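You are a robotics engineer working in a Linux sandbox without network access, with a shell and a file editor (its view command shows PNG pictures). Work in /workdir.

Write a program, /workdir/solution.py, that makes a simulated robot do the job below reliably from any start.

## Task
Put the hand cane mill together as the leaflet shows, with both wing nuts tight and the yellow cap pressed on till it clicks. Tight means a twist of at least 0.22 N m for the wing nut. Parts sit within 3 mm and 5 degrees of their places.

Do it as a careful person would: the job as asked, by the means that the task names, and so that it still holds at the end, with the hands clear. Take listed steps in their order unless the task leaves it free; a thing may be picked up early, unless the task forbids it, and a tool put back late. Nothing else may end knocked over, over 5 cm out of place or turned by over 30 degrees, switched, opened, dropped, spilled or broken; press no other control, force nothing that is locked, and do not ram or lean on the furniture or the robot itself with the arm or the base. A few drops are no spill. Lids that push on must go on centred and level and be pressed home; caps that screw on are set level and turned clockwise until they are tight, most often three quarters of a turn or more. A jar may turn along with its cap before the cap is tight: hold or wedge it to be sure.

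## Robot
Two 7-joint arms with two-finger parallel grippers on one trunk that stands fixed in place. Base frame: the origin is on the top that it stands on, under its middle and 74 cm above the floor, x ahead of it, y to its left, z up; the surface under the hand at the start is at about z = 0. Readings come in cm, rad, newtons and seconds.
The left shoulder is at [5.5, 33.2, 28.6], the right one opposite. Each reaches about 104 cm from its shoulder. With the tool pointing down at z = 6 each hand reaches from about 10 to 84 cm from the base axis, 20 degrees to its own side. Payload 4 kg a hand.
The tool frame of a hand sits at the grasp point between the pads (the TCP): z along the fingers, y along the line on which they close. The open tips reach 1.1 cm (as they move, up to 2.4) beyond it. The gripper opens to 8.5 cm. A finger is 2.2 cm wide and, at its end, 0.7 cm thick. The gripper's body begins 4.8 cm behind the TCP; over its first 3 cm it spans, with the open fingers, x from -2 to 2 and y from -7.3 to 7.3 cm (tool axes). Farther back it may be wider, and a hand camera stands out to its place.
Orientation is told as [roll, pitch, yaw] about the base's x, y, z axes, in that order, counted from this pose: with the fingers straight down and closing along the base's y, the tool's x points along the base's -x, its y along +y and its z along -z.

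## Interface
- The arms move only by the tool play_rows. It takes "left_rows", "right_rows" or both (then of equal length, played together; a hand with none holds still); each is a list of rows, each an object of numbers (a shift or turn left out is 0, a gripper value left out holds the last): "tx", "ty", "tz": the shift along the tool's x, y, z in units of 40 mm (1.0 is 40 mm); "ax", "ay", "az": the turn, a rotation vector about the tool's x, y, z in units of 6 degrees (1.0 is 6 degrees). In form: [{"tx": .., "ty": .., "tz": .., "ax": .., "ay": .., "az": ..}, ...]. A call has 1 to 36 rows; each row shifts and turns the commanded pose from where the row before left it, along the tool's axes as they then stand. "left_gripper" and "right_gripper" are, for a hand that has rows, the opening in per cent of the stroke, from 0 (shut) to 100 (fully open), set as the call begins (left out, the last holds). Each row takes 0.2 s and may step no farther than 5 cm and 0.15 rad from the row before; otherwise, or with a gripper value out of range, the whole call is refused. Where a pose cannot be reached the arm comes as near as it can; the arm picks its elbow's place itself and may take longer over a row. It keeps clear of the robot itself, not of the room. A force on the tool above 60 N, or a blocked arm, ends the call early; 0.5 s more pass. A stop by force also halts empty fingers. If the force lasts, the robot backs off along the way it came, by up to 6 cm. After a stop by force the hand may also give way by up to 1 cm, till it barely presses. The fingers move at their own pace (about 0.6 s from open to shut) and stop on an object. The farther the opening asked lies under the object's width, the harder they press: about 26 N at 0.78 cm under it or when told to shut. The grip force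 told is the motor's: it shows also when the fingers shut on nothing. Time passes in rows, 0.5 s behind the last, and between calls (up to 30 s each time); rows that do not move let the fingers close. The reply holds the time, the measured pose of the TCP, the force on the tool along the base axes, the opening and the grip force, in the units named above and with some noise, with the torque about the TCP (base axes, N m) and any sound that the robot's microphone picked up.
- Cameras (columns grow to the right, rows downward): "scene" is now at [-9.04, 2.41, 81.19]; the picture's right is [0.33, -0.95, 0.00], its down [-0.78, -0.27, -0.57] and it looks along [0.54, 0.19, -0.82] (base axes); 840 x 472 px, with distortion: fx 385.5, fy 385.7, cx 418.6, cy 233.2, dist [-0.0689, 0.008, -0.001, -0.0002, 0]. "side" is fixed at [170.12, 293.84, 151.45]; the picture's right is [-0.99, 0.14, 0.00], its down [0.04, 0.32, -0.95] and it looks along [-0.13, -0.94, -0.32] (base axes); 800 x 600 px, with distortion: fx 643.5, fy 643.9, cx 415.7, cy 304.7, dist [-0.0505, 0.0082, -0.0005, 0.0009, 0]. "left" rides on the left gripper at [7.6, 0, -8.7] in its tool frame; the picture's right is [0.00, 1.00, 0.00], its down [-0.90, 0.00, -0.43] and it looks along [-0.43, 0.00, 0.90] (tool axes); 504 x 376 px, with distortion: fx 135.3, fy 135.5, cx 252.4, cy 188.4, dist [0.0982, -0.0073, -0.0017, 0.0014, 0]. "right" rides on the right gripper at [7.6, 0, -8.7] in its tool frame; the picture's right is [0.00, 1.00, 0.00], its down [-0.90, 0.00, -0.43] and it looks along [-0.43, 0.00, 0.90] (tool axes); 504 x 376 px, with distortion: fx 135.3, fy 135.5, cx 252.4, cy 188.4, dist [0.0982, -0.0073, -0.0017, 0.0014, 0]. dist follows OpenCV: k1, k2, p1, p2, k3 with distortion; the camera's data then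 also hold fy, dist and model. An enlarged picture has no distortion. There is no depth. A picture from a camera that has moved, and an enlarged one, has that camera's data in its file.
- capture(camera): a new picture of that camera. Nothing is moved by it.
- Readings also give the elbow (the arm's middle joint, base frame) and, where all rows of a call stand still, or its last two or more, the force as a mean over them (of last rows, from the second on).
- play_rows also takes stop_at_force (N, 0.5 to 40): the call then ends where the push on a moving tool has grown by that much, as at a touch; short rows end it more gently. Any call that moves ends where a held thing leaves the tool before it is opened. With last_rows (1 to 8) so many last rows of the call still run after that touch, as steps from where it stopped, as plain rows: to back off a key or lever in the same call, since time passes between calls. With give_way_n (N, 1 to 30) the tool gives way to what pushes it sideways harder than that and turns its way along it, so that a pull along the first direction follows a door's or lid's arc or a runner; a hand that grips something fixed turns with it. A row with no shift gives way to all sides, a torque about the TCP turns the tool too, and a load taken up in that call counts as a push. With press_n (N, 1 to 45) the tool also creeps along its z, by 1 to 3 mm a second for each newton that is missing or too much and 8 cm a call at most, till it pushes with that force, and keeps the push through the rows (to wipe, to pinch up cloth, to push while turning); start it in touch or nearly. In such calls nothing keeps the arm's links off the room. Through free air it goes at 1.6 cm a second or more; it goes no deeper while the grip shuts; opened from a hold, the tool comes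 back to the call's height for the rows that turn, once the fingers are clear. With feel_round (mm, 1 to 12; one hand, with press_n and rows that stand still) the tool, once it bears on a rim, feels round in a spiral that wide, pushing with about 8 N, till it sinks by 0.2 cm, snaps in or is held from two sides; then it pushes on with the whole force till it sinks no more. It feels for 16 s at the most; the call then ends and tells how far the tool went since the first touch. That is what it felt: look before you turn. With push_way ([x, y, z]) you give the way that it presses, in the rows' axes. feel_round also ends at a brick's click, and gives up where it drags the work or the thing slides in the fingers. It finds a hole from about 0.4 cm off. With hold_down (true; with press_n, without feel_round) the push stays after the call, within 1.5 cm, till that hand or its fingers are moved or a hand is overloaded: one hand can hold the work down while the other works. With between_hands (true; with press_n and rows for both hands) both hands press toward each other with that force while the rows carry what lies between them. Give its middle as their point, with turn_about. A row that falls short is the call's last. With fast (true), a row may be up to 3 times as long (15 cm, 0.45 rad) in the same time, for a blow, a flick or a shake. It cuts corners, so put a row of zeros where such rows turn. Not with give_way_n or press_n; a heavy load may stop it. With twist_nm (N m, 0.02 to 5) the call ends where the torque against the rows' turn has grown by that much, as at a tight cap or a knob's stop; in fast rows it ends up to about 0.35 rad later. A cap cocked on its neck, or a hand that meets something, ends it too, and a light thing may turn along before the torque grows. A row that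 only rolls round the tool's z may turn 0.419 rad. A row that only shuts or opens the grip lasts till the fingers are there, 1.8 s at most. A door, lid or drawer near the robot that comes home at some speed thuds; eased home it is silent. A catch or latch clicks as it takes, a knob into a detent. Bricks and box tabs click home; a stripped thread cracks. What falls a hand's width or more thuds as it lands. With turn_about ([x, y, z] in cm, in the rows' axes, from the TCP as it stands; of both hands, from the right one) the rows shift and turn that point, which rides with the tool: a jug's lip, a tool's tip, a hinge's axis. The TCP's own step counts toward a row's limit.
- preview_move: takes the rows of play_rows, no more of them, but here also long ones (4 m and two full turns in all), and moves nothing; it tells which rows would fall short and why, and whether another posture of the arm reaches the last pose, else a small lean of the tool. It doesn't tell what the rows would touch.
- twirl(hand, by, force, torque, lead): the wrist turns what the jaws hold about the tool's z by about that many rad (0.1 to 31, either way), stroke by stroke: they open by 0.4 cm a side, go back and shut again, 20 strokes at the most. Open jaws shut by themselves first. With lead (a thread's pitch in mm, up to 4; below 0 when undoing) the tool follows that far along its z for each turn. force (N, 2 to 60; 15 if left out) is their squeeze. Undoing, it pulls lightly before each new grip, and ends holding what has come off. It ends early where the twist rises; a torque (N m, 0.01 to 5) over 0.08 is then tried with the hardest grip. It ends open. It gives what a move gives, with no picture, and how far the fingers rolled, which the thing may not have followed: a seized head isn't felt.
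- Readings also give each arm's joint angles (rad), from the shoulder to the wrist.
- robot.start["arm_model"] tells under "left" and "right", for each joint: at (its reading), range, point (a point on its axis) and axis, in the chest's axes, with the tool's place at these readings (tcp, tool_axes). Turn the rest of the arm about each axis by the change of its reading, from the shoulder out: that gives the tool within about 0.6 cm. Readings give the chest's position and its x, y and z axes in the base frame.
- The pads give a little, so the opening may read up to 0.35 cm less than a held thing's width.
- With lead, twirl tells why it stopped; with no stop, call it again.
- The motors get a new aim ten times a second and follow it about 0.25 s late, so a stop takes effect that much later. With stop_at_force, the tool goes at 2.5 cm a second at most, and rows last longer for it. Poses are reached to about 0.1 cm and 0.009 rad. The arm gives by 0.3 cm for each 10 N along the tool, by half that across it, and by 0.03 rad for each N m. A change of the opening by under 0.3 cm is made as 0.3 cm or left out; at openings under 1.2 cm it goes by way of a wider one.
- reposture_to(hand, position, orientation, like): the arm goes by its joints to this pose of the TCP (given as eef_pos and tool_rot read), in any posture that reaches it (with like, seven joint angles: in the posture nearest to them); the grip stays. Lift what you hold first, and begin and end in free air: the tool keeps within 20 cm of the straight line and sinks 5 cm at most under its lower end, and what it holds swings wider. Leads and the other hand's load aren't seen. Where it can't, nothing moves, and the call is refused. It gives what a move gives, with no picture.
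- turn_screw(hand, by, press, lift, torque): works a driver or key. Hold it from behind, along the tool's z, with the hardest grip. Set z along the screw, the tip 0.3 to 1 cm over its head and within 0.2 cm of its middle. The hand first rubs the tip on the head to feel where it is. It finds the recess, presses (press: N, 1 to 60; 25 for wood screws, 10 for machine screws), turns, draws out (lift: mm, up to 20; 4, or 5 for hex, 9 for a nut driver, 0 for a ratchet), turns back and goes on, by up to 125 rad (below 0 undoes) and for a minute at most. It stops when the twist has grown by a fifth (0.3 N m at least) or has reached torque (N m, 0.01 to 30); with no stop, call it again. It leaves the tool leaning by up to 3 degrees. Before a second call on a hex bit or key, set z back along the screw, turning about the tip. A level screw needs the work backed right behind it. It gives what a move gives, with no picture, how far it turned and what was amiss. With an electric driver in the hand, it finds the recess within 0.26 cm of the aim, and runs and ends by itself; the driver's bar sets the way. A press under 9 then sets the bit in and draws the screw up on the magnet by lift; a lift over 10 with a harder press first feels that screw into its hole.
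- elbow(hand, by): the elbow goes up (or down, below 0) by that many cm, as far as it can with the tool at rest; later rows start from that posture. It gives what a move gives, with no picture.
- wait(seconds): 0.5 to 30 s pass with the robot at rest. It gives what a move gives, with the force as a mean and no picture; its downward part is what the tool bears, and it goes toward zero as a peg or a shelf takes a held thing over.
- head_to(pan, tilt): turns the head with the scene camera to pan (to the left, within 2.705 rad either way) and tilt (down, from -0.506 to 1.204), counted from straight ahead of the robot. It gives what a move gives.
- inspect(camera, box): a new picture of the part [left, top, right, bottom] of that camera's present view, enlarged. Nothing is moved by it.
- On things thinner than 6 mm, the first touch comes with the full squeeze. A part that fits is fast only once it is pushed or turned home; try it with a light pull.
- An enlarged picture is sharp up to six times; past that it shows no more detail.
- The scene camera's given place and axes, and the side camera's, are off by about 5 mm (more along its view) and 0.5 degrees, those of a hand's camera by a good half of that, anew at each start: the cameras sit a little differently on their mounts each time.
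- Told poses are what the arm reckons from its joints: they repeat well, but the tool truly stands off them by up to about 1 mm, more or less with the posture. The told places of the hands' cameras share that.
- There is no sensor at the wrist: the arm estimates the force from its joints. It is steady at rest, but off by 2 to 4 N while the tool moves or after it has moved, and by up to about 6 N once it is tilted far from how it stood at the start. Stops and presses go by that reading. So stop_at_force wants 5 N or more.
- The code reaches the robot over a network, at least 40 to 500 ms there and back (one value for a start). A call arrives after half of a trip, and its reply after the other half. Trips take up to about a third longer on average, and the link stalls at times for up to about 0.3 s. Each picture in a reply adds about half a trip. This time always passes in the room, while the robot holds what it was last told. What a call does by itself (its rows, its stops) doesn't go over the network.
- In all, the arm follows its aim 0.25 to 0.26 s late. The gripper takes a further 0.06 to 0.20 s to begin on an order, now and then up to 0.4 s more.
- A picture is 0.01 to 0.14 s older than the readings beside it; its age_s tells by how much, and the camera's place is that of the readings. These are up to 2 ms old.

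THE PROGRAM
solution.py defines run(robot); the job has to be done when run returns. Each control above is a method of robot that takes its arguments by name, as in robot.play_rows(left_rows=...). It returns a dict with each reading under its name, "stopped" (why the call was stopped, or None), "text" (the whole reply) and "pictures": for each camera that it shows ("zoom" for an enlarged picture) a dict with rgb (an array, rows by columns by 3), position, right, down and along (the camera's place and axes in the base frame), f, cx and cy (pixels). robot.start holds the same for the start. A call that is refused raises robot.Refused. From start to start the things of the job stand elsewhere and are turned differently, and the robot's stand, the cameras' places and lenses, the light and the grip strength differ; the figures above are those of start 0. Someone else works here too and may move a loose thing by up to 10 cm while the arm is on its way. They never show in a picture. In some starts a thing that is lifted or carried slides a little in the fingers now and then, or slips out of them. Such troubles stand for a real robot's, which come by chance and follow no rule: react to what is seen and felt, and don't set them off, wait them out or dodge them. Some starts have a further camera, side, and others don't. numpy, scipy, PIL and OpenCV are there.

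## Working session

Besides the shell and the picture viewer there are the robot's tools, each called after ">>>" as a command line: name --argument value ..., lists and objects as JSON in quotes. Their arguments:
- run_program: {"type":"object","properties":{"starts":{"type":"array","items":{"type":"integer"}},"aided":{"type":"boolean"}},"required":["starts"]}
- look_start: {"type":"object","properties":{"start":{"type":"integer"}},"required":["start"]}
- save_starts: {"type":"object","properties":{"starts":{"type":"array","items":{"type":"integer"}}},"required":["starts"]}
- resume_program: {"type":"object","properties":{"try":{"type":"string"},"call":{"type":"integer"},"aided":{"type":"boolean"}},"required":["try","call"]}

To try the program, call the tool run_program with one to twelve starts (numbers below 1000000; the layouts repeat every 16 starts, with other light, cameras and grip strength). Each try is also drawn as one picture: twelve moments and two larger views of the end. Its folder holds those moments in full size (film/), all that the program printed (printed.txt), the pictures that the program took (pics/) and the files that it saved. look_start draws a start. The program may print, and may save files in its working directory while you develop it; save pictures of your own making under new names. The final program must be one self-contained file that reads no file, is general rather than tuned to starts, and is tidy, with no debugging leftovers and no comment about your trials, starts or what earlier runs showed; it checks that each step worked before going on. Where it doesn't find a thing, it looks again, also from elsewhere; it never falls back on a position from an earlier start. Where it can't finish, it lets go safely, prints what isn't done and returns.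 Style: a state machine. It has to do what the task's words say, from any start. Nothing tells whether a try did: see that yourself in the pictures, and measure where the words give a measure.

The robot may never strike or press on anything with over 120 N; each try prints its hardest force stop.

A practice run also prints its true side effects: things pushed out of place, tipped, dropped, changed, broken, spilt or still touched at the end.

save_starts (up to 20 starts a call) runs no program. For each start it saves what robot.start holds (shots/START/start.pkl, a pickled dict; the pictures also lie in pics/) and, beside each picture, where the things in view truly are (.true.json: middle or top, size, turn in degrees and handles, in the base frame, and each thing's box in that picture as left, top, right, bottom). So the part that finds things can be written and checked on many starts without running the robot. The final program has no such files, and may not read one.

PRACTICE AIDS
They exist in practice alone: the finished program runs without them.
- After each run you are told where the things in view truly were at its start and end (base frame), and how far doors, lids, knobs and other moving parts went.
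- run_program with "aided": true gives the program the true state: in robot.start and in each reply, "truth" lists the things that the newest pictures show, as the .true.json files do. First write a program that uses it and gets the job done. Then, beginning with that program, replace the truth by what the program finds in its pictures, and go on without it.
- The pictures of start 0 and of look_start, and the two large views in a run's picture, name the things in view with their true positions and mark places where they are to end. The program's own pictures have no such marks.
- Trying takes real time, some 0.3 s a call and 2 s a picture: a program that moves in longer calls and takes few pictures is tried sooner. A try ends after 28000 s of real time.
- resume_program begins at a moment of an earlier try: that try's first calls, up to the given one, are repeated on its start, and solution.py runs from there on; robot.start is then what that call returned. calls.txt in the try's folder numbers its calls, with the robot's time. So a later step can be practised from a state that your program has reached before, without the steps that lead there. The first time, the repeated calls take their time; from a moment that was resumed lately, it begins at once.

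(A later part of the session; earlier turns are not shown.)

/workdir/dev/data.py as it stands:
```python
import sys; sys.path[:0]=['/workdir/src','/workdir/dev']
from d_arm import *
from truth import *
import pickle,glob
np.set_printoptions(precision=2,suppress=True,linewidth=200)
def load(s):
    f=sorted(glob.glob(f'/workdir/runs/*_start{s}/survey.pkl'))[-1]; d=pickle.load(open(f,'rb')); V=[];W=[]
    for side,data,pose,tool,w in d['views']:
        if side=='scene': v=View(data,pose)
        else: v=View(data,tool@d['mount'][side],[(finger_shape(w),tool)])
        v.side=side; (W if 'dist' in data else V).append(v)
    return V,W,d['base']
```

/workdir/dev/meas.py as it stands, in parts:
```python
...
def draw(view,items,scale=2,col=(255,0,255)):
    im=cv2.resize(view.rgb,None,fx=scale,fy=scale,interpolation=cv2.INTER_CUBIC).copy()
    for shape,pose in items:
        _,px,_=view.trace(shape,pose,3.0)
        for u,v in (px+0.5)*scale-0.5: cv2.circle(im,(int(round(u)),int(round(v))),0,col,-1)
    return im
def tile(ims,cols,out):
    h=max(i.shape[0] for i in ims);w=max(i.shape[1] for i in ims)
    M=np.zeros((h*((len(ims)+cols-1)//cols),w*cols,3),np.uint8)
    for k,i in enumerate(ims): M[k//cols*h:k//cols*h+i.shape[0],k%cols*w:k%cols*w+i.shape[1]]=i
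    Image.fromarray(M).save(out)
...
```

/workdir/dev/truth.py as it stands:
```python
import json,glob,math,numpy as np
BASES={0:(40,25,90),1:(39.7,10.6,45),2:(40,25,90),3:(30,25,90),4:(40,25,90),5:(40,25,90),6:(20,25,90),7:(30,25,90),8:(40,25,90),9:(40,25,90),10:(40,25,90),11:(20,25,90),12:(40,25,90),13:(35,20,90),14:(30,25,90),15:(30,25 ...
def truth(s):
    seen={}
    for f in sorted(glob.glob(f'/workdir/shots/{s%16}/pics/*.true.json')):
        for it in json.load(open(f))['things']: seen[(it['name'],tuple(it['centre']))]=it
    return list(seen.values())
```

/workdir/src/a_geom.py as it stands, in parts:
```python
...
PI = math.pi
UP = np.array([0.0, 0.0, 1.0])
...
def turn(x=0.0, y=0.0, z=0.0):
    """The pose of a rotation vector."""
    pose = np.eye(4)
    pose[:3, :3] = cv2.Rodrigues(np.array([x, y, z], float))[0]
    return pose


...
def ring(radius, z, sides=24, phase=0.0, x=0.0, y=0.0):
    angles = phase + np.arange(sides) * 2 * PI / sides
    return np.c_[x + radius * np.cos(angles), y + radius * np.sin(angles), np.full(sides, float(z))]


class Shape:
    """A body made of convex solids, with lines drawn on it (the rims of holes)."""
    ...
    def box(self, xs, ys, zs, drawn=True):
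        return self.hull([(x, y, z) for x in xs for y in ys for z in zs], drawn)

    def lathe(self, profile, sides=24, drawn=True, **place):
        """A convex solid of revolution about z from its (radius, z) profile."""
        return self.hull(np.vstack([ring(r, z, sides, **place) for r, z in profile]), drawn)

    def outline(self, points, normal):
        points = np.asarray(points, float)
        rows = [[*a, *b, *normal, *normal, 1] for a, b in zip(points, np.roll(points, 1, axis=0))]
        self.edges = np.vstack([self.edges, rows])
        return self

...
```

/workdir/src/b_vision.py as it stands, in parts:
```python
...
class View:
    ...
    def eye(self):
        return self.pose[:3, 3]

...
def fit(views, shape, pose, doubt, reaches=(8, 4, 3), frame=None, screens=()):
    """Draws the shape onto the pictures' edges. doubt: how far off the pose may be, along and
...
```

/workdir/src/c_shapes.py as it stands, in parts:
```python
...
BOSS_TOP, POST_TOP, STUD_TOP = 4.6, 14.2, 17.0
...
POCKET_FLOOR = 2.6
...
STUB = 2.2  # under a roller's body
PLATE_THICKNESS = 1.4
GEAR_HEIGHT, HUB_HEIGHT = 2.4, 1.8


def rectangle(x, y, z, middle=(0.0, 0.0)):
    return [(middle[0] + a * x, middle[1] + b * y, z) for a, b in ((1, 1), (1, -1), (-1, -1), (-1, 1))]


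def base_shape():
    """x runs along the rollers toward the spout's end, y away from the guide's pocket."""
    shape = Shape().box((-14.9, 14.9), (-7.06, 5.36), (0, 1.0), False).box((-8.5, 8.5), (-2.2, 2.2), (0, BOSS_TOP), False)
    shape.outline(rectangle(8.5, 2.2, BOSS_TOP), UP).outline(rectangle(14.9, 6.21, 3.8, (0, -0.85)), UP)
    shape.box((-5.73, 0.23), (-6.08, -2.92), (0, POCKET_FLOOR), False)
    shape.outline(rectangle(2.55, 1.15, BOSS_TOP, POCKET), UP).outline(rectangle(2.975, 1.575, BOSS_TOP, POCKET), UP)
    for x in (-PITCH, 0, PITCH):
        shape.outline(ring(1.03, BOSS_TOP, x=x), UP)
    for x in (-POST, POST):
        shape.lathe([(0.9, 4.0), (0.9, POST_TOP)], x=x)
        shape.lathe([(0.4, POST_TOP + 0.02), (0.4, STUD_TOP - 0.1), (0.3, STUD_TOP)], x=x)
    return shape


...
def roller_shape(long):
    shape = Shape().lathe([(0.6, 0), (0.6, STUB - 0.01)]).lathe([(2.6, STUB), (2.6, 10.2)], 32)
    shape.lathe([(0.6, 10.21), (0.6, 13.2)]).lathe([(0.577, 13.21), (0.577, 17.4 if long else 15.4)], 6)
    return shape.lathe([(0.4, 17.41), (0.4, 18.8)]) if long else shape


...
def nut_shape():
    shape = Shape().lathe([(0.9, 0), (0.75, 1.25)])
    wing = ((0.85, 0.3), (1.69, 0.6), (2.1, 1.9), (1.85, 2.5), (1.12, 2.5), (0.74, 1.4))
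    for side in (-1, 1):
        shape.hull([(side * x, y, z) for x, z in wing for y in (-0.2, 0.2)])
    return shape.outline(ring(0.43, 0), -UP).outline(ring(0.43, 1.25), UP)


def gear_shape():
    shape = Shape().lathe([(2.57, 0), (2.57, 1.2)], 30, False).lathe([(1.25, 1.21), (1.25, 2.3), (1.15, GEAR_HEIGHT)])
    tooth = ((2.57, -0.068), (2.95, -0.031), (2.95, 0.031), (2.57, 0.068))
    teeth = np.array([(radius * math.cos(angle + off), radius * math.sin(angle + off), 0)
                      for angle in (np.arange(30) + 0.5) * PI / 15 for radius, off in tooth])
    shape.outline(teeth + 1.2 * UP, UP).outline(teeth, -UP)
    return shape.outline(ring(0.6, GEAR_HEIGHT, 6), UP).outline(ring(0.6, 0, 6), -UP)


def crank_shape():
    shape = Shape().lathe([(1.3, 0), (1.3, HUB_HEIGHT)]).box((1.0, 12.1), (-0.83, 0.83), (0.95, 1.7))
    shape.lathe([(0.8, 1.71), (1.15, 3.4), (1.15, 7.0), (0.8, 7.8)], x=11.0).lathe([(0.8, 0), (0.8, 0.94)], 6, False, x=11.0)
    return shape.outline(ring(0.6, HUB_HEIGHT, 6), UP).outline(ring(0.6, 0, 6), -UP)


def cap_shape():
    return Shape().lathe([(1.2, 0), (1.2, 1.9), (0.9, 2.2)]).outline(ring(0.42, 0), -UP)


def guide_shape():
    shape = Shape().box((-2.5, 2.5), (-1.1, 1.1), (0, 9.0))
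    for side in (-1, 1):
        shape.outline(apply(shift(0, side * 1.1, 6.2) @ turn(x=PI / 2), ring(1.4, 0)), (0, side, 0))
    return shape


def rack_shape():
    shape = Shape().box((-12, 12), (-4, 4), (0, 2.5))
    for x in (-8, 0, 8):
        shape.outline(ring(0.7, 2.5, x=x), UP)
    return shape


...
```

View /tmp/a.png

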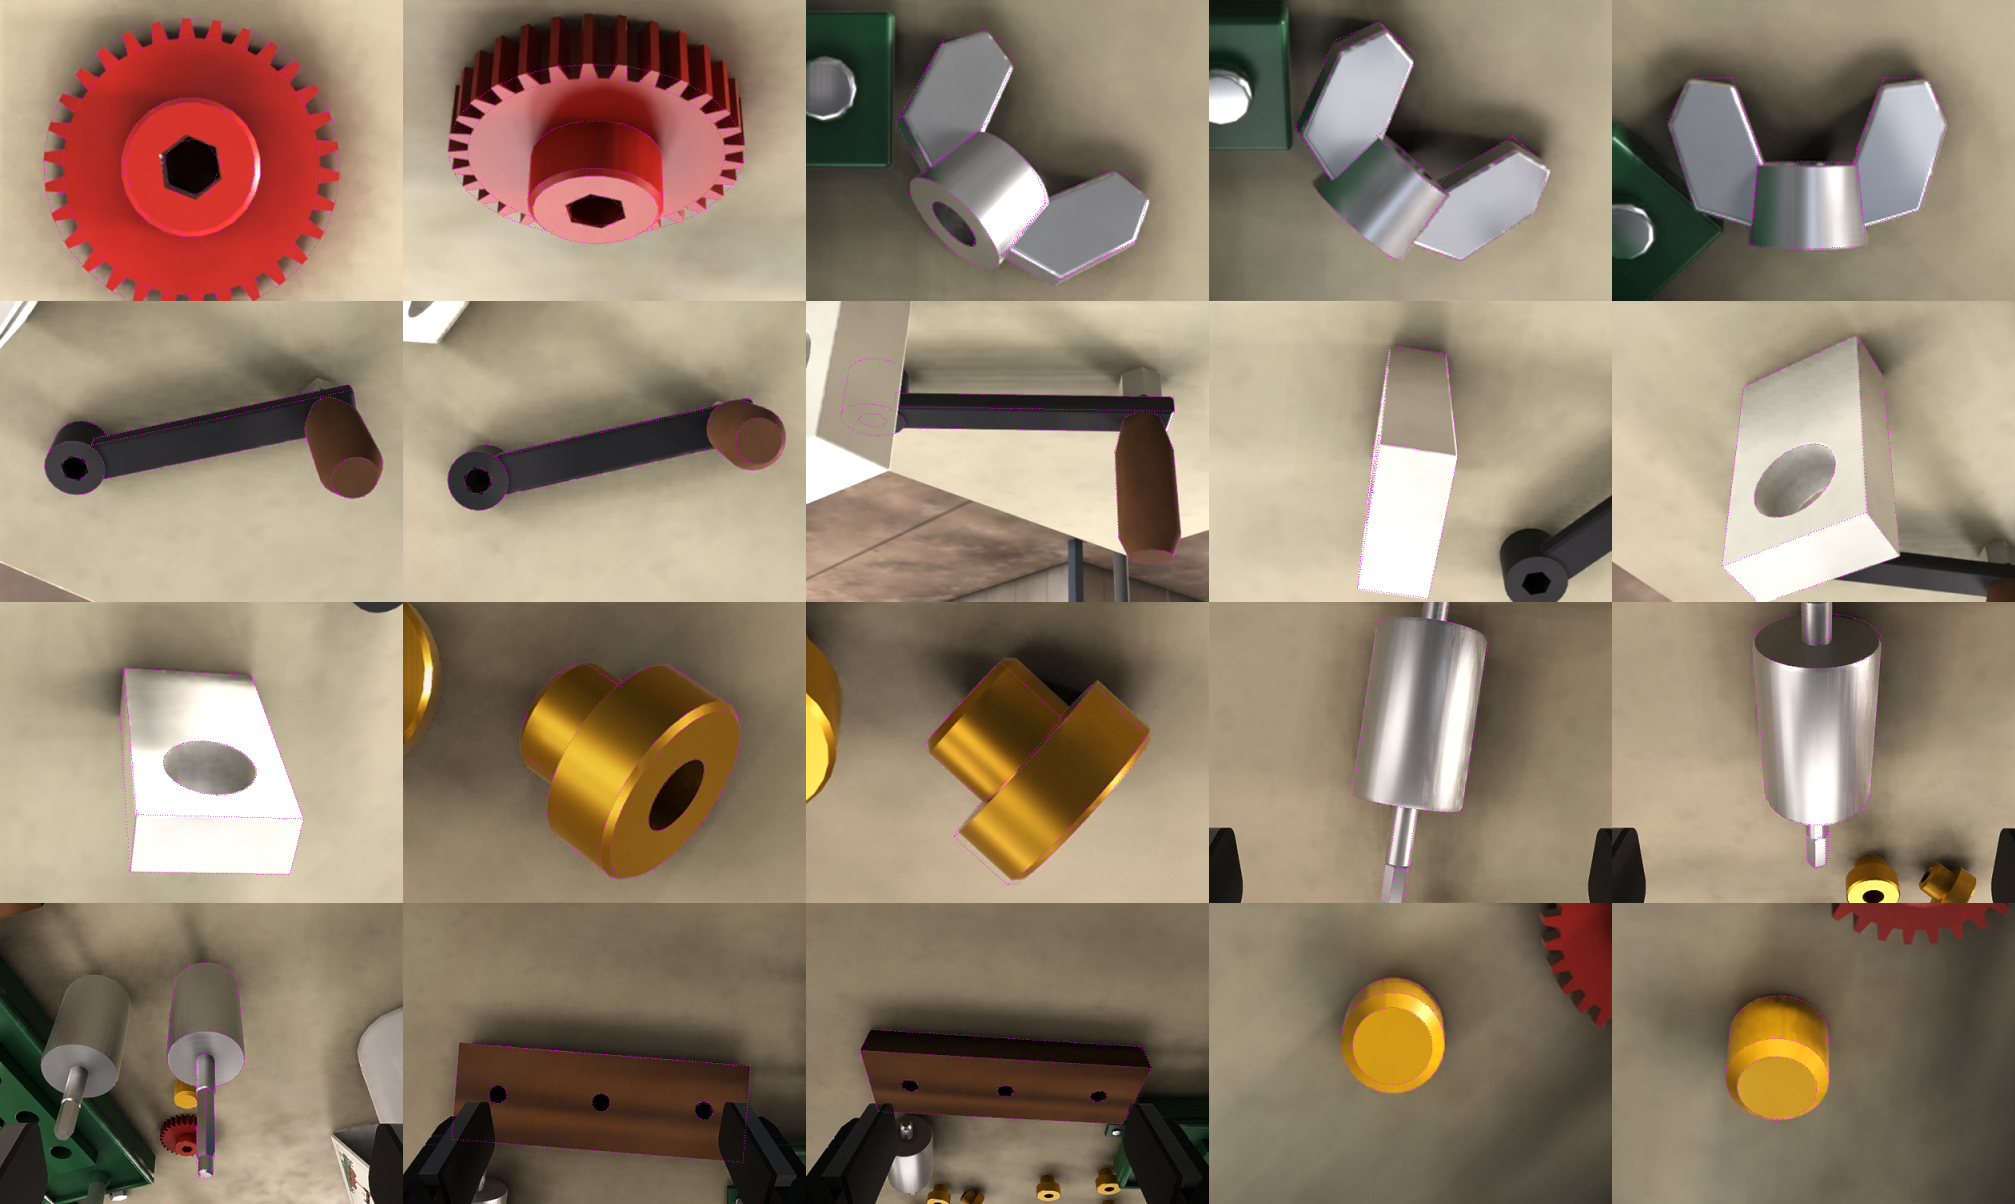

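```bash
cd /workdir && python3 - <<'E'
p='src/c_shapes.py'; s=open(p).read()
s=s.replace("GEAR_HEIGHT, HUB_HEIGHT = 2.4, 1.8","GEAR_HEIGHT, HUB_HEIGHT = 2.4, 2.15")
s=s.replace("lathe([(2.57, 0), (2.57, 1.2)], 30, False).lathe([(1.25, 1.21), (1.25, 2.3), (1.15, GEAR_HEIGHT)])","lathe([(2.54, 0), (2.54, 1.2)], 30, False).lathe([(1.3, 1.21), (1.3, 2.3), (1.2, GEAR_HEIGHT)])")
s=s.replace("((2.57, -0.068), (2.95, -0.031), (2.95, 0.031), (2.57, 0.068))","((2.54, -0.068), (2.92, -0.031), (2.92, 0.031), (2.54, 0.068))")
s=s.replace(".box((1.0, 12.1), (-0.83, 0.83), (0.95, 1.7))",".box((1.0, 12.2), (-0.85, 0.85), (1.3, 2.0))").replace("[(0.8, 1.71), (1.15, 3.4)","[(0.77, 2.01), (1.15, 3.4)").replace("(0.8, 0.94)]","(0.8, 1.29)]")
s=s.replace("[(1.2, 0), (1.2, 1.9), (0.9, 2.2)]","[(1.25, 0), (1.25, 1.9), (0.95, 2.2)]")
s=s.replace("side * 1.1, 6.2) @ turn(x=PI / 2), ring(1.4, 0)","side * 1.1, 6.45) @ turn(x=PI / 2), ring(1.5, 0)")
s=s.replace('''(0, 2.5))
    for x in (-8, 0, 8):
        shape.outline(ring(0.7, 2.5, x=x), UP)''','''(0, RACK_TOP))
    for x in RACK_HOLES:
        shape.outline(ring(0.73, RACK_TOP, x=x), UP)''').replace("PLATE_THICKNESS = 1.4\n","PLATE_THICKNESS = 1.4\nRACK_TOP, RACK_HOLES = 2.7, (-8.5, 0.0, 8.5)\n")
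s=s.replace("17.4 if long else 15.4","17.9 if long else 15.4").replace("(0.4, 17.41)","(0.4, 17.91)")
s=s.replace("[(0.9, 0), (0.75, 1.25)]","[(0.88, 0), (0.76, 1.2)]").replace("((0.85, 0.3), (1.69, 0.6), (2.1, 1.9), (1.85, 2.5), (1.12, 2.5), (0.74, 1.4))","((0.84, 0.28), (1.68, 0.54), (2.1, 1.88), (1.78, 2.5), (1.15, 2.5), (0.74, 1.4))").replace("ring(0.43, 1.25)","ring(0.43, 1.2)")
s=s.replace('''    shape = Shape().box((-14.9, 14.9), (-7.06, 5.36), (0, 1.0), False).box((-8.5, 8.5), (-2.2, 2.2), (0, BOSS_TOP), False)
    shape.outline(rectangle(8.5, 2.2, BOSS_TOP), UP).outline(rectangle(14.9, 6.21, 3.8, (0, -0.85)), UP)
    shape.box((-5.73, 0.23), (-6.08, -2.92), (0, POCKET_FLOOR), False)
''','''    shape = Shape().box((-14.9, 14.9), (-7.06, 5.36), (0, 3.7), False).box((-8.5, 8.5), (-2.2, 2.2), (0, BOSS_TOP), False)
    shape.box((-5.73, 0.23), (-6.08, -2.92), (0, BOSS_TOP), False)
    shape.box((-17.8, 17.8), (-2.2, 0.5), (0, 1.2), False).box((9.2, 10.8), (-9.3, -7), (0, 2.6), False)  # lugs and spout
    shape.outline(rectangle(8.5, 2.2, BOSS_TOP), UP).outline(rectangle(14.9, 6.21, 3.8, (0, -0.85)), UP)
''')
open(p,'w').write(s)
E
python3 - <<'E'
import sys; sys.path[:0]=['/workdir/dev']
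from data import *
from meas import draw,tile
B=base_shape(); ims=[]
X=Shape().box((-17.8, 17.8), (-2.2, 0.5), (0, 1.2)).box((9.2, 10.8), (-9.3, -7), (1, 2.6))
R=Shape().lathe([(5.5,0),(5.5,2)]).box((-3,3),(-2.5,2.5),(2,30))
for y in(-33,33): R.lathe([(4.7,0),(4.7,15),(4.69,22),(4.6,34)],x=6,y=y)
for s,ks in((0,(4,5,6,10)),(6,(2,6,7,8)),(7,(5,6,8,9))):
    V,W,base=load(s); base=fit(V,B,base,np.array([1,1,0,0,0,.1]),(14,8,4,3))
    for k in ks: ims.append(draw(V[k],[(X,base),(R,np.eye(4))],1,(0,255,255)))
tile(ims,4,'/tmp/a.png')
E
```

```text
Traceback (most recent call last):
  File "<stdin>", line 10, in <module>
IndexError: list index out of range
```

View /tmp/a.png

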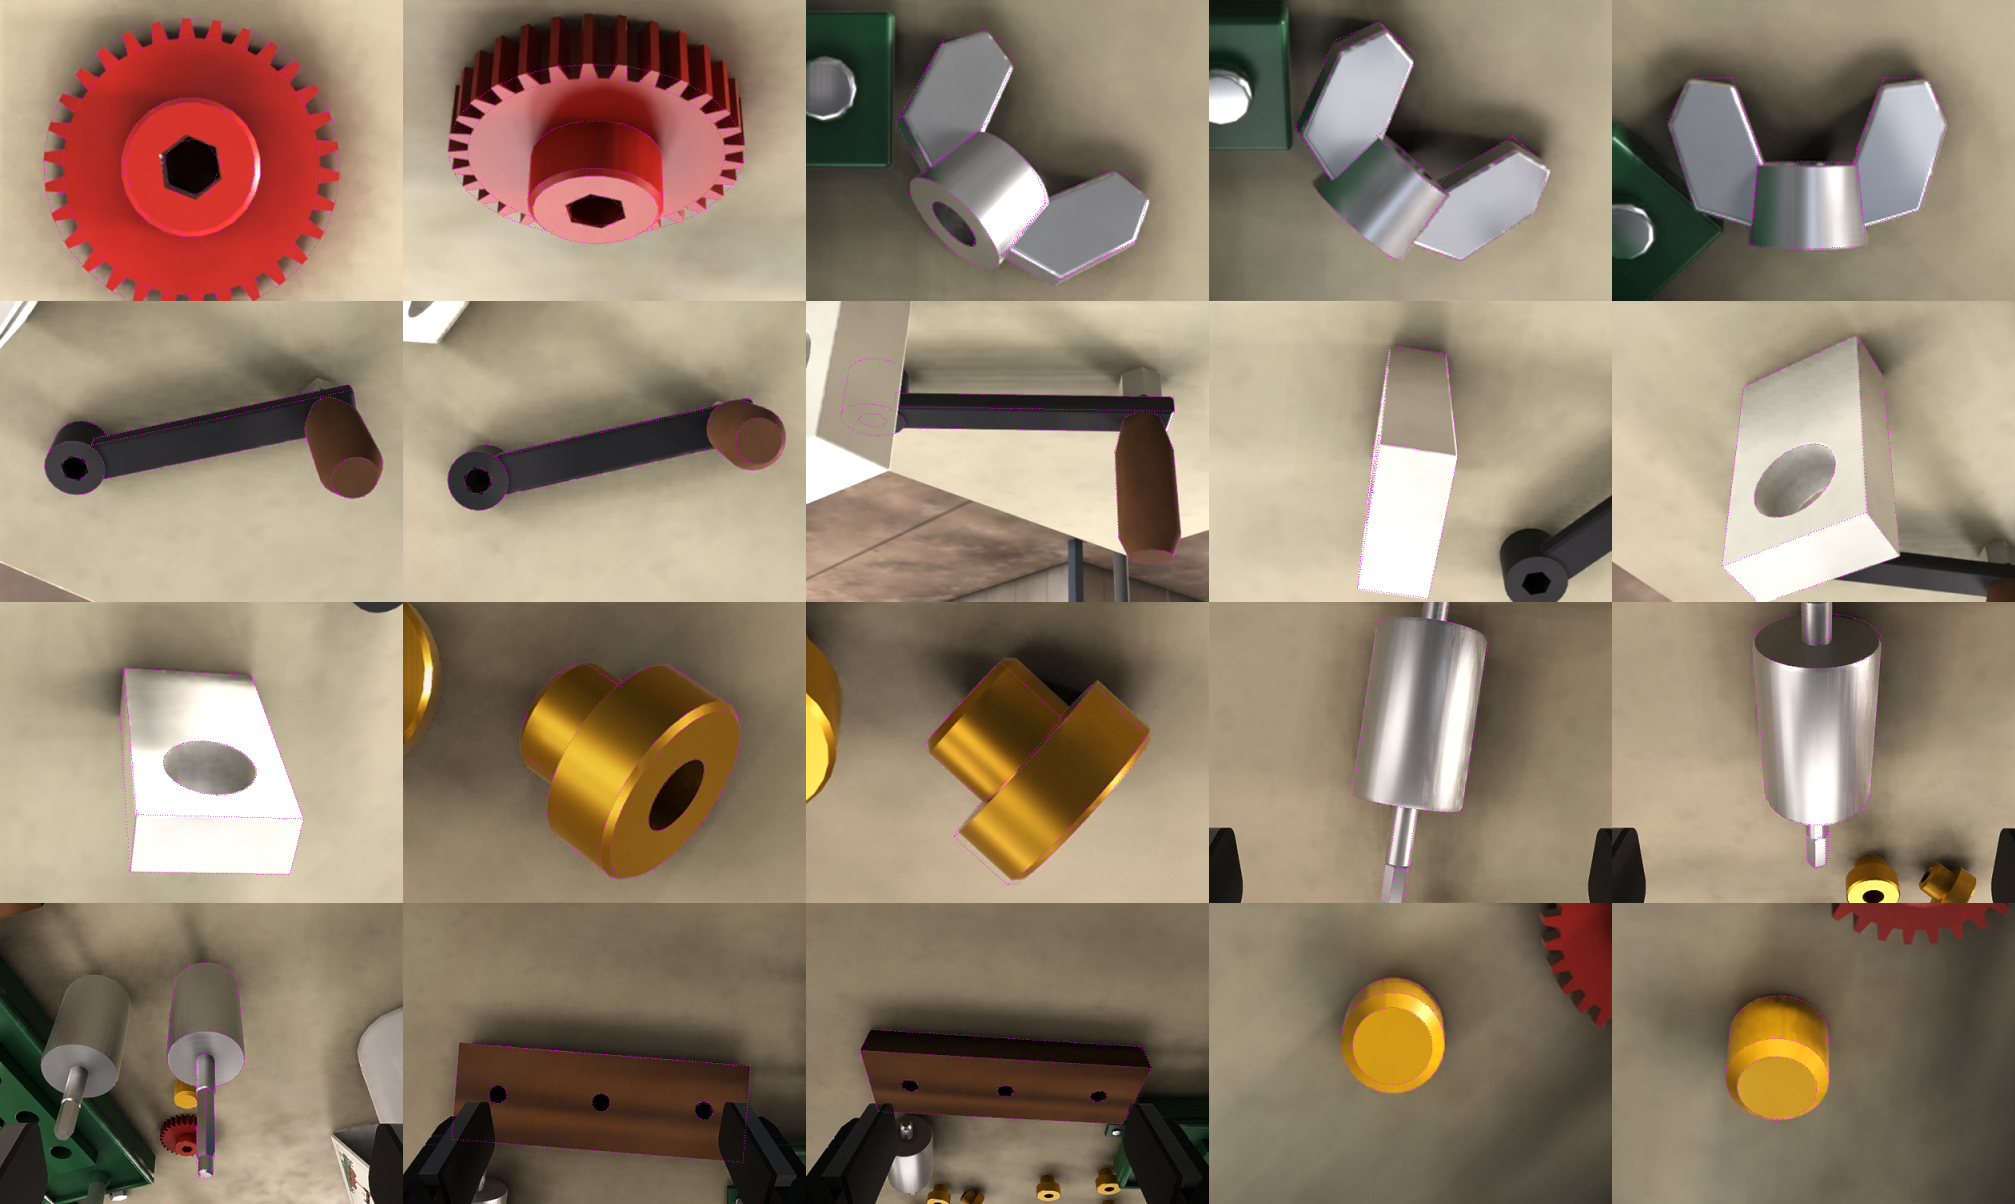

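```bash
cd /workdir && ls -la . src dev runs | head -100 && wc -l src/*.py dev/*.py
```

```text
.:
total 64
drwxr-xr-x  8 agent agent  4096 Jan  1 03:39 .
drwxr-xr-x 22 root  root   4096 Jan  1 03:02 ..
drwxr-xr-x  2 agent agent  4096 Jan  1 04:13 dev
drwxr-xr-x  2 agent agent  4096 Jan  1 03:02 pics
drwxr-xr-x 18 agent agent  4096 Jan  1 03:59 runs
drwxr-xr-x 18 agent agent  4096 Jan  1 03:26 shots
-rw-r--r--  1 agent agent 29107 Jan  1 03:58 solution.py
drwxr-xr-x  2 agent agent  4096 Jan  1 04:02 src
drwxr-xr-x  3 agent agent  4096 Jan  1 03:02 start0

dev:
total 72
drwxr-xr-x 2 agent agent 4096 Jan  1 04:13 .
drwxr-xr-x 8 agent agent 4096 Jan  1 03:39 ..
-rw-r--r-- 1 agent agent  687 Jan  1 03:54 build.py
-rw-r--r-- 1 agent agent  546 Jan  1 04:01 data.py
-rw-r--r-- 1 agent agent 2809 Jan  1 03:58 e1.py
-rw-r--r-- 1 agent agent  420 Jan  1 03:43 exp_head.py
-rw-r--r-- 1 agent agent 1542 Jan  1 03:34 kin.py
-rw-r--r-- 1 agent agent 3375 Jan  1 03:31 lib0.py
-rw-r--r-- 1 agent agent  939 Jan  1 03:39 m1.py
-rw-r--r-- 1 agent agent 1981 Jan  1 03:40 m2.py
-rw-r--r-- 1 agent agent 3864 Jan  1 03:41 m3.py
-rw-r--r-- 1 agent agent 3593 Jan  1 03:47 m4.py
-rw-r--r-- 1 agent agent 3334 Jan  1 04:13 m5.py
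-rw-r--r-- 1 agent agent 3560 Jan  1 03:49 meas.py
-rw-r--r-- 1 agent agent  652 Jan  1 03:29 mont.py
-rw-r--r-- 1 agent agent 2357 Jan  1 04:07 t_find.py
-rw-r--r-- 1 agent agent  752 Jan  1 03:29 tri.py
-rw-r--r-- 1 agent agent  482 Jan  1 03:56 truth.py

runs:
total 72
drwxr-xr-x 18 agent agent 4096 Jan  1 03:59 .
drwxr-xr-x  8 agent agent 4096 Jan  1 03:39 ..
drwxr-xr-x  4 agent agent 4096 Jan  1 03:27 002_start6
drwxr-xr-x  4 agent agent 4096 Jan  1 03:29 003_start6
drwxr-xr-x  4 agent agent 4096 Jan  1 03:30 004_start6
drwxr-xr-x  4 agent agent 4096 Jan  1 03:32 005_start0
drwxr-xr-x  4 agent agent 4096 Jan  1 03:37 006_start2
drwxr-xr-x  4 agent agent 4096 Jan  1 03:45 007_start0
drwxr-xr-x  4 agent agent 4096 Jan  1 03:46 008_start0
drwxr-xr-x  4 agent agent 4096 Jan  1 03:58 009_start0
drwxr-xr-x  4 agent agent 4096 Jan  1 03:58 009_start1
drwxr-xr-x  4 agent agent 4096 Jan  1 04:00 010_start2
drwxr-xr-x  4 agent agent 4096 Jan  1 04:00 010_start3
drwxr-xr-x  4 agent agent 4096 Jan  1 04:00 010_start4
drwxr-xr-x  4 agent agent 4096 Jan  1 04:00 010_start5
drwxr-xr-x  4 agent agent 4096 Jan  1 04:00 010_start6
drwxr-xr-x  4 agent agent 4096 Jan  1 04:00 010_start7
drwxr-xr-x  4 agent agent 4096 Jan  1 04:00 010_start8

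src:
total 56
drwxr-xr-x 2 agent agent  4096 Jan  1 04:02 .
drwxr-xr-x 8 agent agent  4096 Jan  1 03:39 ..
-rw-r--r-- 1 agent agent  4865 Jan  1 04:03 a_geom.py
-rw-r--r-- 1 agent agent 10195 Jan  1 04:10 b_vision.py
-rw-r--r-- 1 agent agent  5440 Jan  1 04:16 c_shapes.py
-rw-r--r-- 1 agent agent  7387 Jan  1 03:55 d_arm.py
-rw-r--r-- 1 agent agent  3338 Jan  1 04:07 e_kinds.py
-rw-r--r-- 1 agent agent  6169 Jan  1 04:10 f_find.py
  132 src/a_geom.py
  199 src/b_vision.py
  118 src/c_shapes.py
  142 src/d_arm.py
   59 src/e_kinds.py
  117 src/f_find.py
   12 dev/build.py
   12 dev/data.py
   44 dev/e1.py
    6 dev/exp_head.py
   30 dev/kin.py
   61 dev/lib0.py
   20 dev/m1.py
   30 dev/m2.py
   47 dev/m3.py
   50 dev/m4.py
   39 dev/m5.py
   61 dev/meas.py
   13 dev/mont.py
   36 dev/t_find.py
   16 dev/tri.py
    7 dev/truth.py
 1251 total
```

```bash
cd /workdir && cat src/a_geom.py src/b_vision.py
```

```text
import itertools
import math

import cv2
import numpy as np
from scipy.spatial import ConvexHull
from scipy.spatial.transform import Rotation

# ----------------------------------------------------------------------------------------------
# Geometry. Lengths are in cm, angles in rad, poses are 4 x 4 matrices.
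# ----------------------------------------------------------------------------------------------
PI = math.pi
UP = np.array([0.0, 0.0, 1.0])


def shift(x=0.0, y=0.0, z=0.0):
    pose = np.eye(4)
    pose[:3, 3] = x, y, z
    return pose


def turn(x=0.0, y=0.0, z=0.0):
    """The pose of a rotation vector."""
    pose = np.eye(4)
    pose[:3, :3] = cv2.Rodrigues(np.array([x, y, z], float))[0]
    return pose


def inverse(pose):
    back = np.eye(4)
    back[:3, :3] = pose[:3, :3].T
    back[:3, 3] = -pose[:3, :3].T @ pose[:3, 3]
    return back


def apply(pose, points):
    return np.asarray(points, float) @ pose[:3, :3].T + pose[:3, 3]


def rotvec(pose):
    return Rotation.from_matrix(pose[:3, :3]).as_rotvec()


def unit(vectors):
    vectors = np.asarray(vectors, float)
    return vectors / np.maximum(np.linalg.norm(vectors, axis=-1, keepdims=True), 1e-12)


def wrap(angle, period=2 * PI):
    return (angle + period / 2) % period - period / 2


def heading(vector):
    return math.atan2(vector[1], vector[0])


def ring(radius, z, sides=24, phase=0.0, x=0.0, y=0.0):
    angles = phase + np.arange(sides) * 2 * PI / sides
    return np.c_[x + radius * np.cos(angles), y + radius * np.sin(angles), np.full(sides, float(z))]


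class Shape:
    """A body made of convex solids, with lines drawn on it (the rims of holes)."""

    def __init__(self):
        self.solids = []
        self.corners = []
        self.edges = np.zeros((0, 13))  # two ends, the normals of both faces, sharp or not

    @property
    def girth(self):
        """Roughly the body's size."""
        return float(np.linalg.norm(np.ptp(np.vstack(self.corners), axis=0)))

    def hull(self, points, drawn=True):
        points = np.asarray(points, float)
        hull = ConvexHull(points)
        planes = hull.equations
        self.solids.append(planes[np.unique(planes.round(4) + 0.0, axis=0, return_index=True)[1]])
        self.corners.append(points[hull.vertices])
        rows = []
        for i, (triangle, neighbours) in enumerate(zip(hull.simplices, hull.neighbors)):
            for k, j in enumerate(neighbours):
                bend = planes[i, :3] @ planes[j, :3]
                if drawn and i < j and bend < 0.99999:
                    a, b = points[np.delete(triangle, k)]
                    rows.append([*a, *b, *planes[i, :3], *planes[j, :3], bend < 0.8])
        if rows:
            self.edges = np.vstack([self.edges, rows])
        return self

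    def box(self, xs, ys, zs, drawn=True):
        return self.hull([(x, y, z) for x in xs for y in ys for z in zs], drawn)

    def lathe(self, profile, sides=24, drawn=True, **place):
        """A convex solid of revolution about z from its (radius, z) profile."""
        return self.hull(np.vstack([ring(r, z, sides, **place) for r, z in profile]), drawn)

    def outline(self, points, normal):
        points = np.asarray(points, float)
        rows = [[*a, *b, *normal, *normal, 1] for a, b in zip(points, np.roll(points, 1, axis=0))]
        self.edges = np.vstack([self.edges, rows])
        return self

    def hides(self, eye, points, skin=0.03):
        """Which points this body hides from the eye (both in its own frame)."""
        hidden = np.zeros(len(points), bool)
        for planes in self.solids:
            start = planes[:, :3] @ eye + planes[:, 3] + skin
            rate = (points - eye) @ planes[:, :3].T
            rate[np.abs(rate) < 1e-9] = 1e-9
            crossing = -start / rate
            enters = np.where(rate < 0, crossing, 0).max(1)
            leaves = np.where(rate > 0, crossing, 1).min(1)
            hidden |= enters < leaves
        return hidden

    def seen_edges(self, eye, spacing):
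        """Points and directions along the edges that show from the eye, spaced by that angle."""
        a, b = self.edges[:, 0:3], self.edges[:, 3:6]
        sight = eye - a
        first = (self.edges[:, 6:9] * sight).sum(1) > 0
        second = (self.edges[:, 9:12] * sight).sum(1) > 0
        shows = (first != second) | (first & (self.edges[:, 12] > 0))
        a, along, sight = a[shows], (b - a)[shows], sight[shows]
        lengths = np.linalg.norm(np.cross(along, sight), axis=1) / (sight ** 2).sum(1) + 1e-9
        ends = np.cumsum(lengths)
        at = np.arange(spacing / 2, ends[-1] if len(ends) else 0, spacing)
        edge = np.searchsorted(ends, at)
        points = a[edge] + along[edge] * (1 - (ends[edge] - at) / lengths[edge])[:, None]
        free = ~self.hides(eye, points)
        return points[free], unit(along[edge][free])
from a_geom import *  # DEV


# ----------------------------------------------------------------------------------------------
# Pictures, and fitting shapes to their edges
# ----------------------------------------------------------------------------------------------
def camera_pose(data):
    pose = shift(*data["position"])
    axes = np.column_stack([data["right"], data["down"], data["along"]])
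    pose[:3, :3] = Rotation.from_matrix(axes).as_matrix()
    return pose


class View:
    """A picture without distortion, with its camera's pose and the bodies that may stand in its way."""

    def __init__(self, data, pose, screens=()):
        self.rgb = data["rgb"]
        self.focal, self.middle = data["f"], np.array([data["cx"], data["cy"]])
        if "dist" in data:
            lens = np.array([[self.focal, 0, data["cx"]], [0, self.focal, data["cy"]], [0, 0, 1]])
            self.rgb = cv2.undistort(self.rgb, lens, np.array(data["dist"], float))
        self.pose = pose
        self.screens = list(screens)
        self.size = np.array(self.rgb.shape[1::-1])
        self.smooth = cv2.GaussianBlur(self.rgb.astype(np.float32), (0, 0), 0.8)
        self.fields = {}

    @property
    def eye(self):
        return self.pose[:3, 3]

    def pixels(self, points):
        local = (np.asarray(points, float) - self.eye) @ self.pose[:3, :3]
        return self.middle + self.focal * local[..., :2] / np.maximum(local[..., 2:], 1e-3)

    def scale(self, point):
        """Pixels to a cm at that point."""
        return self.focal / max((point - self.eye) @ self.pose[:3, 2], 3.0)

    def rays(self, pixels):
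        flat = (np.asarray(pixels, float) - self.middle) / self.focal
        return np.concatenate([flat, np.ones_like(flat[..., :1])], -1) @ self.pose[:3, :3].T

    def on_level(self, pixels, z):
        rays = self.rays(pixels)
        return self.eye + rays * ((z - self.eye[2]) / np.minimum(rays[..., 2:], -1e-3))

    def holds(self, pixels, border=3):
        return ((pixels > border) & (pixels < self.size - 1 - border)).all(-1)

    def sample(self, pixels, image=None):
        pixels = np.asarray(pixels, np.float32)
        return cv2.remap(self.smooth if image is None else image, pixels[..., 0], pixels[..., 1],
                         cv2.INTER_LINEAR, borderMode=cv2.BORDER_REPLICATE)

    def clear(self, points, screens=()):
        """Which points lie in the picture with nothing known in front of them."""
        free = self.holds(self.pixels(points))
        for shape, pose in [*self.screens, *screens]:
            back = inverse(pose)
            free &= ~shape.hides(apply(back, self.eye), apply(back, points))
        return free

    def cover(self, shape, pose, border=0):
        """The pixels that the shape covers, with a border of so many pixels."""
        mask = np.zeros(self.size[::-1], np.uint8)
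        for corners in shape.corners:
            pixels = np.clip(self.pixels(apply(pose, corners)), -5000, 5000)
            cv2.fillConvexPoly(mask, cv2.convexHull(np.round(pixels * 8).astype(np.int32)), 1, shift=3)
        return cv2.dilate(mask, np.ones((2 * border + 1,) * 2, np.uint8)) > 0

    def trace(self, shape, pose, spacing=4.0, screens=()):
        """The shape's visible edge points in the base frame, their pixels and their normals there."""
        points, along = shape.seen_edges(apply(inverse(pose), self.eye), spacing / self.focal)
        points, along = apply(pose, points), along @ pose[:3, :3].T
        free = self.clear(points, screens)
        points, along = points[free], along[free]
        pixels = self.pixels(points)
        tangents = unit(self.pixels(points + 0.01 * along) - pixels)
        return points, pixels, tangents[:, ::-1] * (1, -1)

    def edge_field(self, blur):
        """For each pixel, the way its colour changes as a doubled angle, as long as the edge is clear."""
        level = max(0, round(2 * math.log2(max(blur, 1.0))))
        if level not in self.fields:
            blur = 2 ** (level / 2)
            image = cv2.GaussianBlur(self.smooth, (0, 0), 0.45 * blur)
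            across, down = (cv2.Sobel(image, cv2.CV_32F, k, 1 - k, scale=1 / 8) for k in (1, 0))
            field = np.dstack([(across ** 2 - down ** 2).sum(2), 2 * (across * down).sum(2)])
            floor = (2.5 + 0.03 * image.mean(2)) ** 2 / blur
            field /= (np.linalg.norm(field, axis=2) + floor)[..., None]
            self.fields[level] = cv2.GaussianBlur(field, (0, 0), 0.7 * blur)
        return self.fields[level]

    def edges_across(self, pixels, normals, reach):
        """Where the colour changes along each normal: offsets in pixels, and how clearly (0 to 1).
        The slow changes of shadows and edges that run another way don't count."""
        steps = np.arange(-reach - 5, reach + 6)
        line = pixels[:, None] + steps[None, :, None] * normals[:, None]
        tangents = normals[:, None, ::-1] * (1, -1)
        left, middle, right = (self.sample(line + k * tangents) for k in (-2, 0, 2))
        colour = (left + middle + right) / 3
        change = np.linalg.norm(colour[:, 2:] - colour[:, :-2], axis=2) / 2
        before, at, after = change[:, 3:-5], change[:, 4:-4], change[:, 5:-3]
        peaks = (at >= before) & (at > after)
        offsets = steps[5:-5] + np.where(peaks, (after - before) / np.maximum(4 * at - 2 * before - 2 * after, 1e-6), 0)
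        stray = 0.4 * np.minimum(change[:, :-8], change[:, 8:]) + 0.12 * np.linalg.norm(right - left, axis=2)[:, 5:-5]
        contrast = np.maximum(at - stray, 0) / (1.2 + 0.012 * colour[:, 5:-5].mean(2))
        return offsets, peaks * contrast ** 2 / (1 + contrast ** 2) * (1 + 0.15 * np.log1p(contrast))


def settle(slopes, offsets, strengths, reach, stiffness, so_far):
    """The small change of parameters that draws the edge points onto the picture's edges.
    Neighbouring points err alike, so all together count as no more than 80."""
    change = np.zeros(slopes.shape[1])
    for spread in np.geomspace(reach / 2, max(0.7, reach / 6), 10):
        pull = strengths * np.exp(-0.5 * ((offsets - (slopes @ change)[:, None]) / spread) ** 2)
        total = pull.sum(1)
        weights = total / (total + 0.15) * min(1, 80 / len(total)) / spread ** 2
        aims = (pull * offsets).sum(1) / (total + 1e-9)
        normal = slopes.T @ (slopes * weights[:, None]) + np.diag(stiffness)
        change = np.linalg.solve(normal, slopes.T @ (weights * aims) - stiffness * so_far)
    return change


def moved(pose, change, frame):
    """The pose after a small shift and turn along the axes of frame, about its origin."""
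    return frame @ shift(*change[:3]) @ turn(*change[3:]) @ inverse(frame) @ pose


def edge_slopes(view, points, pixels, normals, frame):
    """How far each edge point moves along its normal for each of the six changes in frame."""
    axes = frame[:3, :3].T
    motions = [*axes, *(np.cross(axis, points - frame[:3, 3]) for axis in axes)]
    return np.column_stack([((view.pixels(points + 1e-4 * motion) - pixels) * normals).sum(1) for motion in motions]) * 1e4


def edge_support(views, shape, pose, screens=()):
    """The share of the shape's visible edge points that lie on an edge, and how many there are."""
    found = []
    for view in views:
        _, pixels, normals = view.trace(shape, pose, 3.0, screens)
        if len(pixels):
            offsets, strengths = view.edges_across(pixels, normals, 2)
            found.append(np.minimum(1, strengths * np.exp(-0.5 * (offsets / 1.1) ** 2)).max(1))
    found = np.concatenate(found) if found else np.zeros(1)
    return float(found.mean()), len(found)


def fit(views, shape, pose, doubt, reaches=(8, 4, 3), frame=None, screens=()):
    """Draws the shape onto the pictures' edges. doubt: how far off the pose may be, along and
    about the axes of frame (upright axes at the shape's origin if left out)."""
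    frame = shift(*pose[:3, 3]) if frame is None else frame
    stiffness = 1 / np.maximum(doubt, 1e-6) ** 2
    total = np.zeros(6)
    for reach in reaches:
        slopes, offsets, strengths = [], [], []
        for view in views:
            points, pixels, normals = view.trace(shape, pose, 3.0, screens)
            if len(points):
                slopes.append(edge_slopes(view, points, pixels, normals, frame))
                offset, strength = view.edges_across(pixels, normals, reach)
                offsets.append(offset)
                strengths.append(strength)
        if sum(map(len, slopes)) < 12:
            break
        change = settle(np.vstack(slopes), np.vstack(offsets), np.vstack(strengths), reach, stiffness, total)
        total += change
        pose = moved(pose, change, frame)
    return pose


def search(view, shape, poses, span, axes=((1, 0, 0), (0, 1, 0)), keep=1, apart=0.0, screens=()):
    """Tries the poses, each shifted by up to span along two axes; gives the best (score, pose) pairs
    that are turned by about so many rad apart."""
    axes = np.array(axes, float)
    scale = view.scale(poses[0][:3, 3])
    step = max(2.0 / scale, span / 9)
    line = np.arange(-round(span / step), round(span / step) + 1) * step
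    grid = np.stack(np.meshgrid(line, line), -1).reshape(-1, 2)
    field = view.edge_field(step * scale / 2)
    spacing = max(3.0, shape.girth * scale / 45)
    results = []
    for pose in poses:
        points, pixels, normals = view.trace(shape, pose, spacing, screens)
        if len(points) < 12:
            continue
        motion = np.stack([view.pixels(points + axis) - view.pixels(points - axis) for axis in axes]) / 2
        tried = view.sample(pixels + np.tensordot(grid, motion, 1), field)
        doubled = np.c_[normals[:, 0] ** 2 - normals[:, 1] ** 2, 2 * normals[:, 0] * normals[:, 1]]
        scores = np.maximum((tried * doubled).sum(2), 0).sum(1) / (len(points) + 8)
        best = scores.argmax()
        results.append((float(scores[best]), shift(*grid[best] @ axes) @ pose))
    kept = []
    for score, pose in sorted(results, key=lambda result: -result[0]):
        if len(kept) < keep and all(np.abs(pose - other)[:3, :3].max() >= apart for _, other in kept):
            kept.append((score, pose))
    return kept
```

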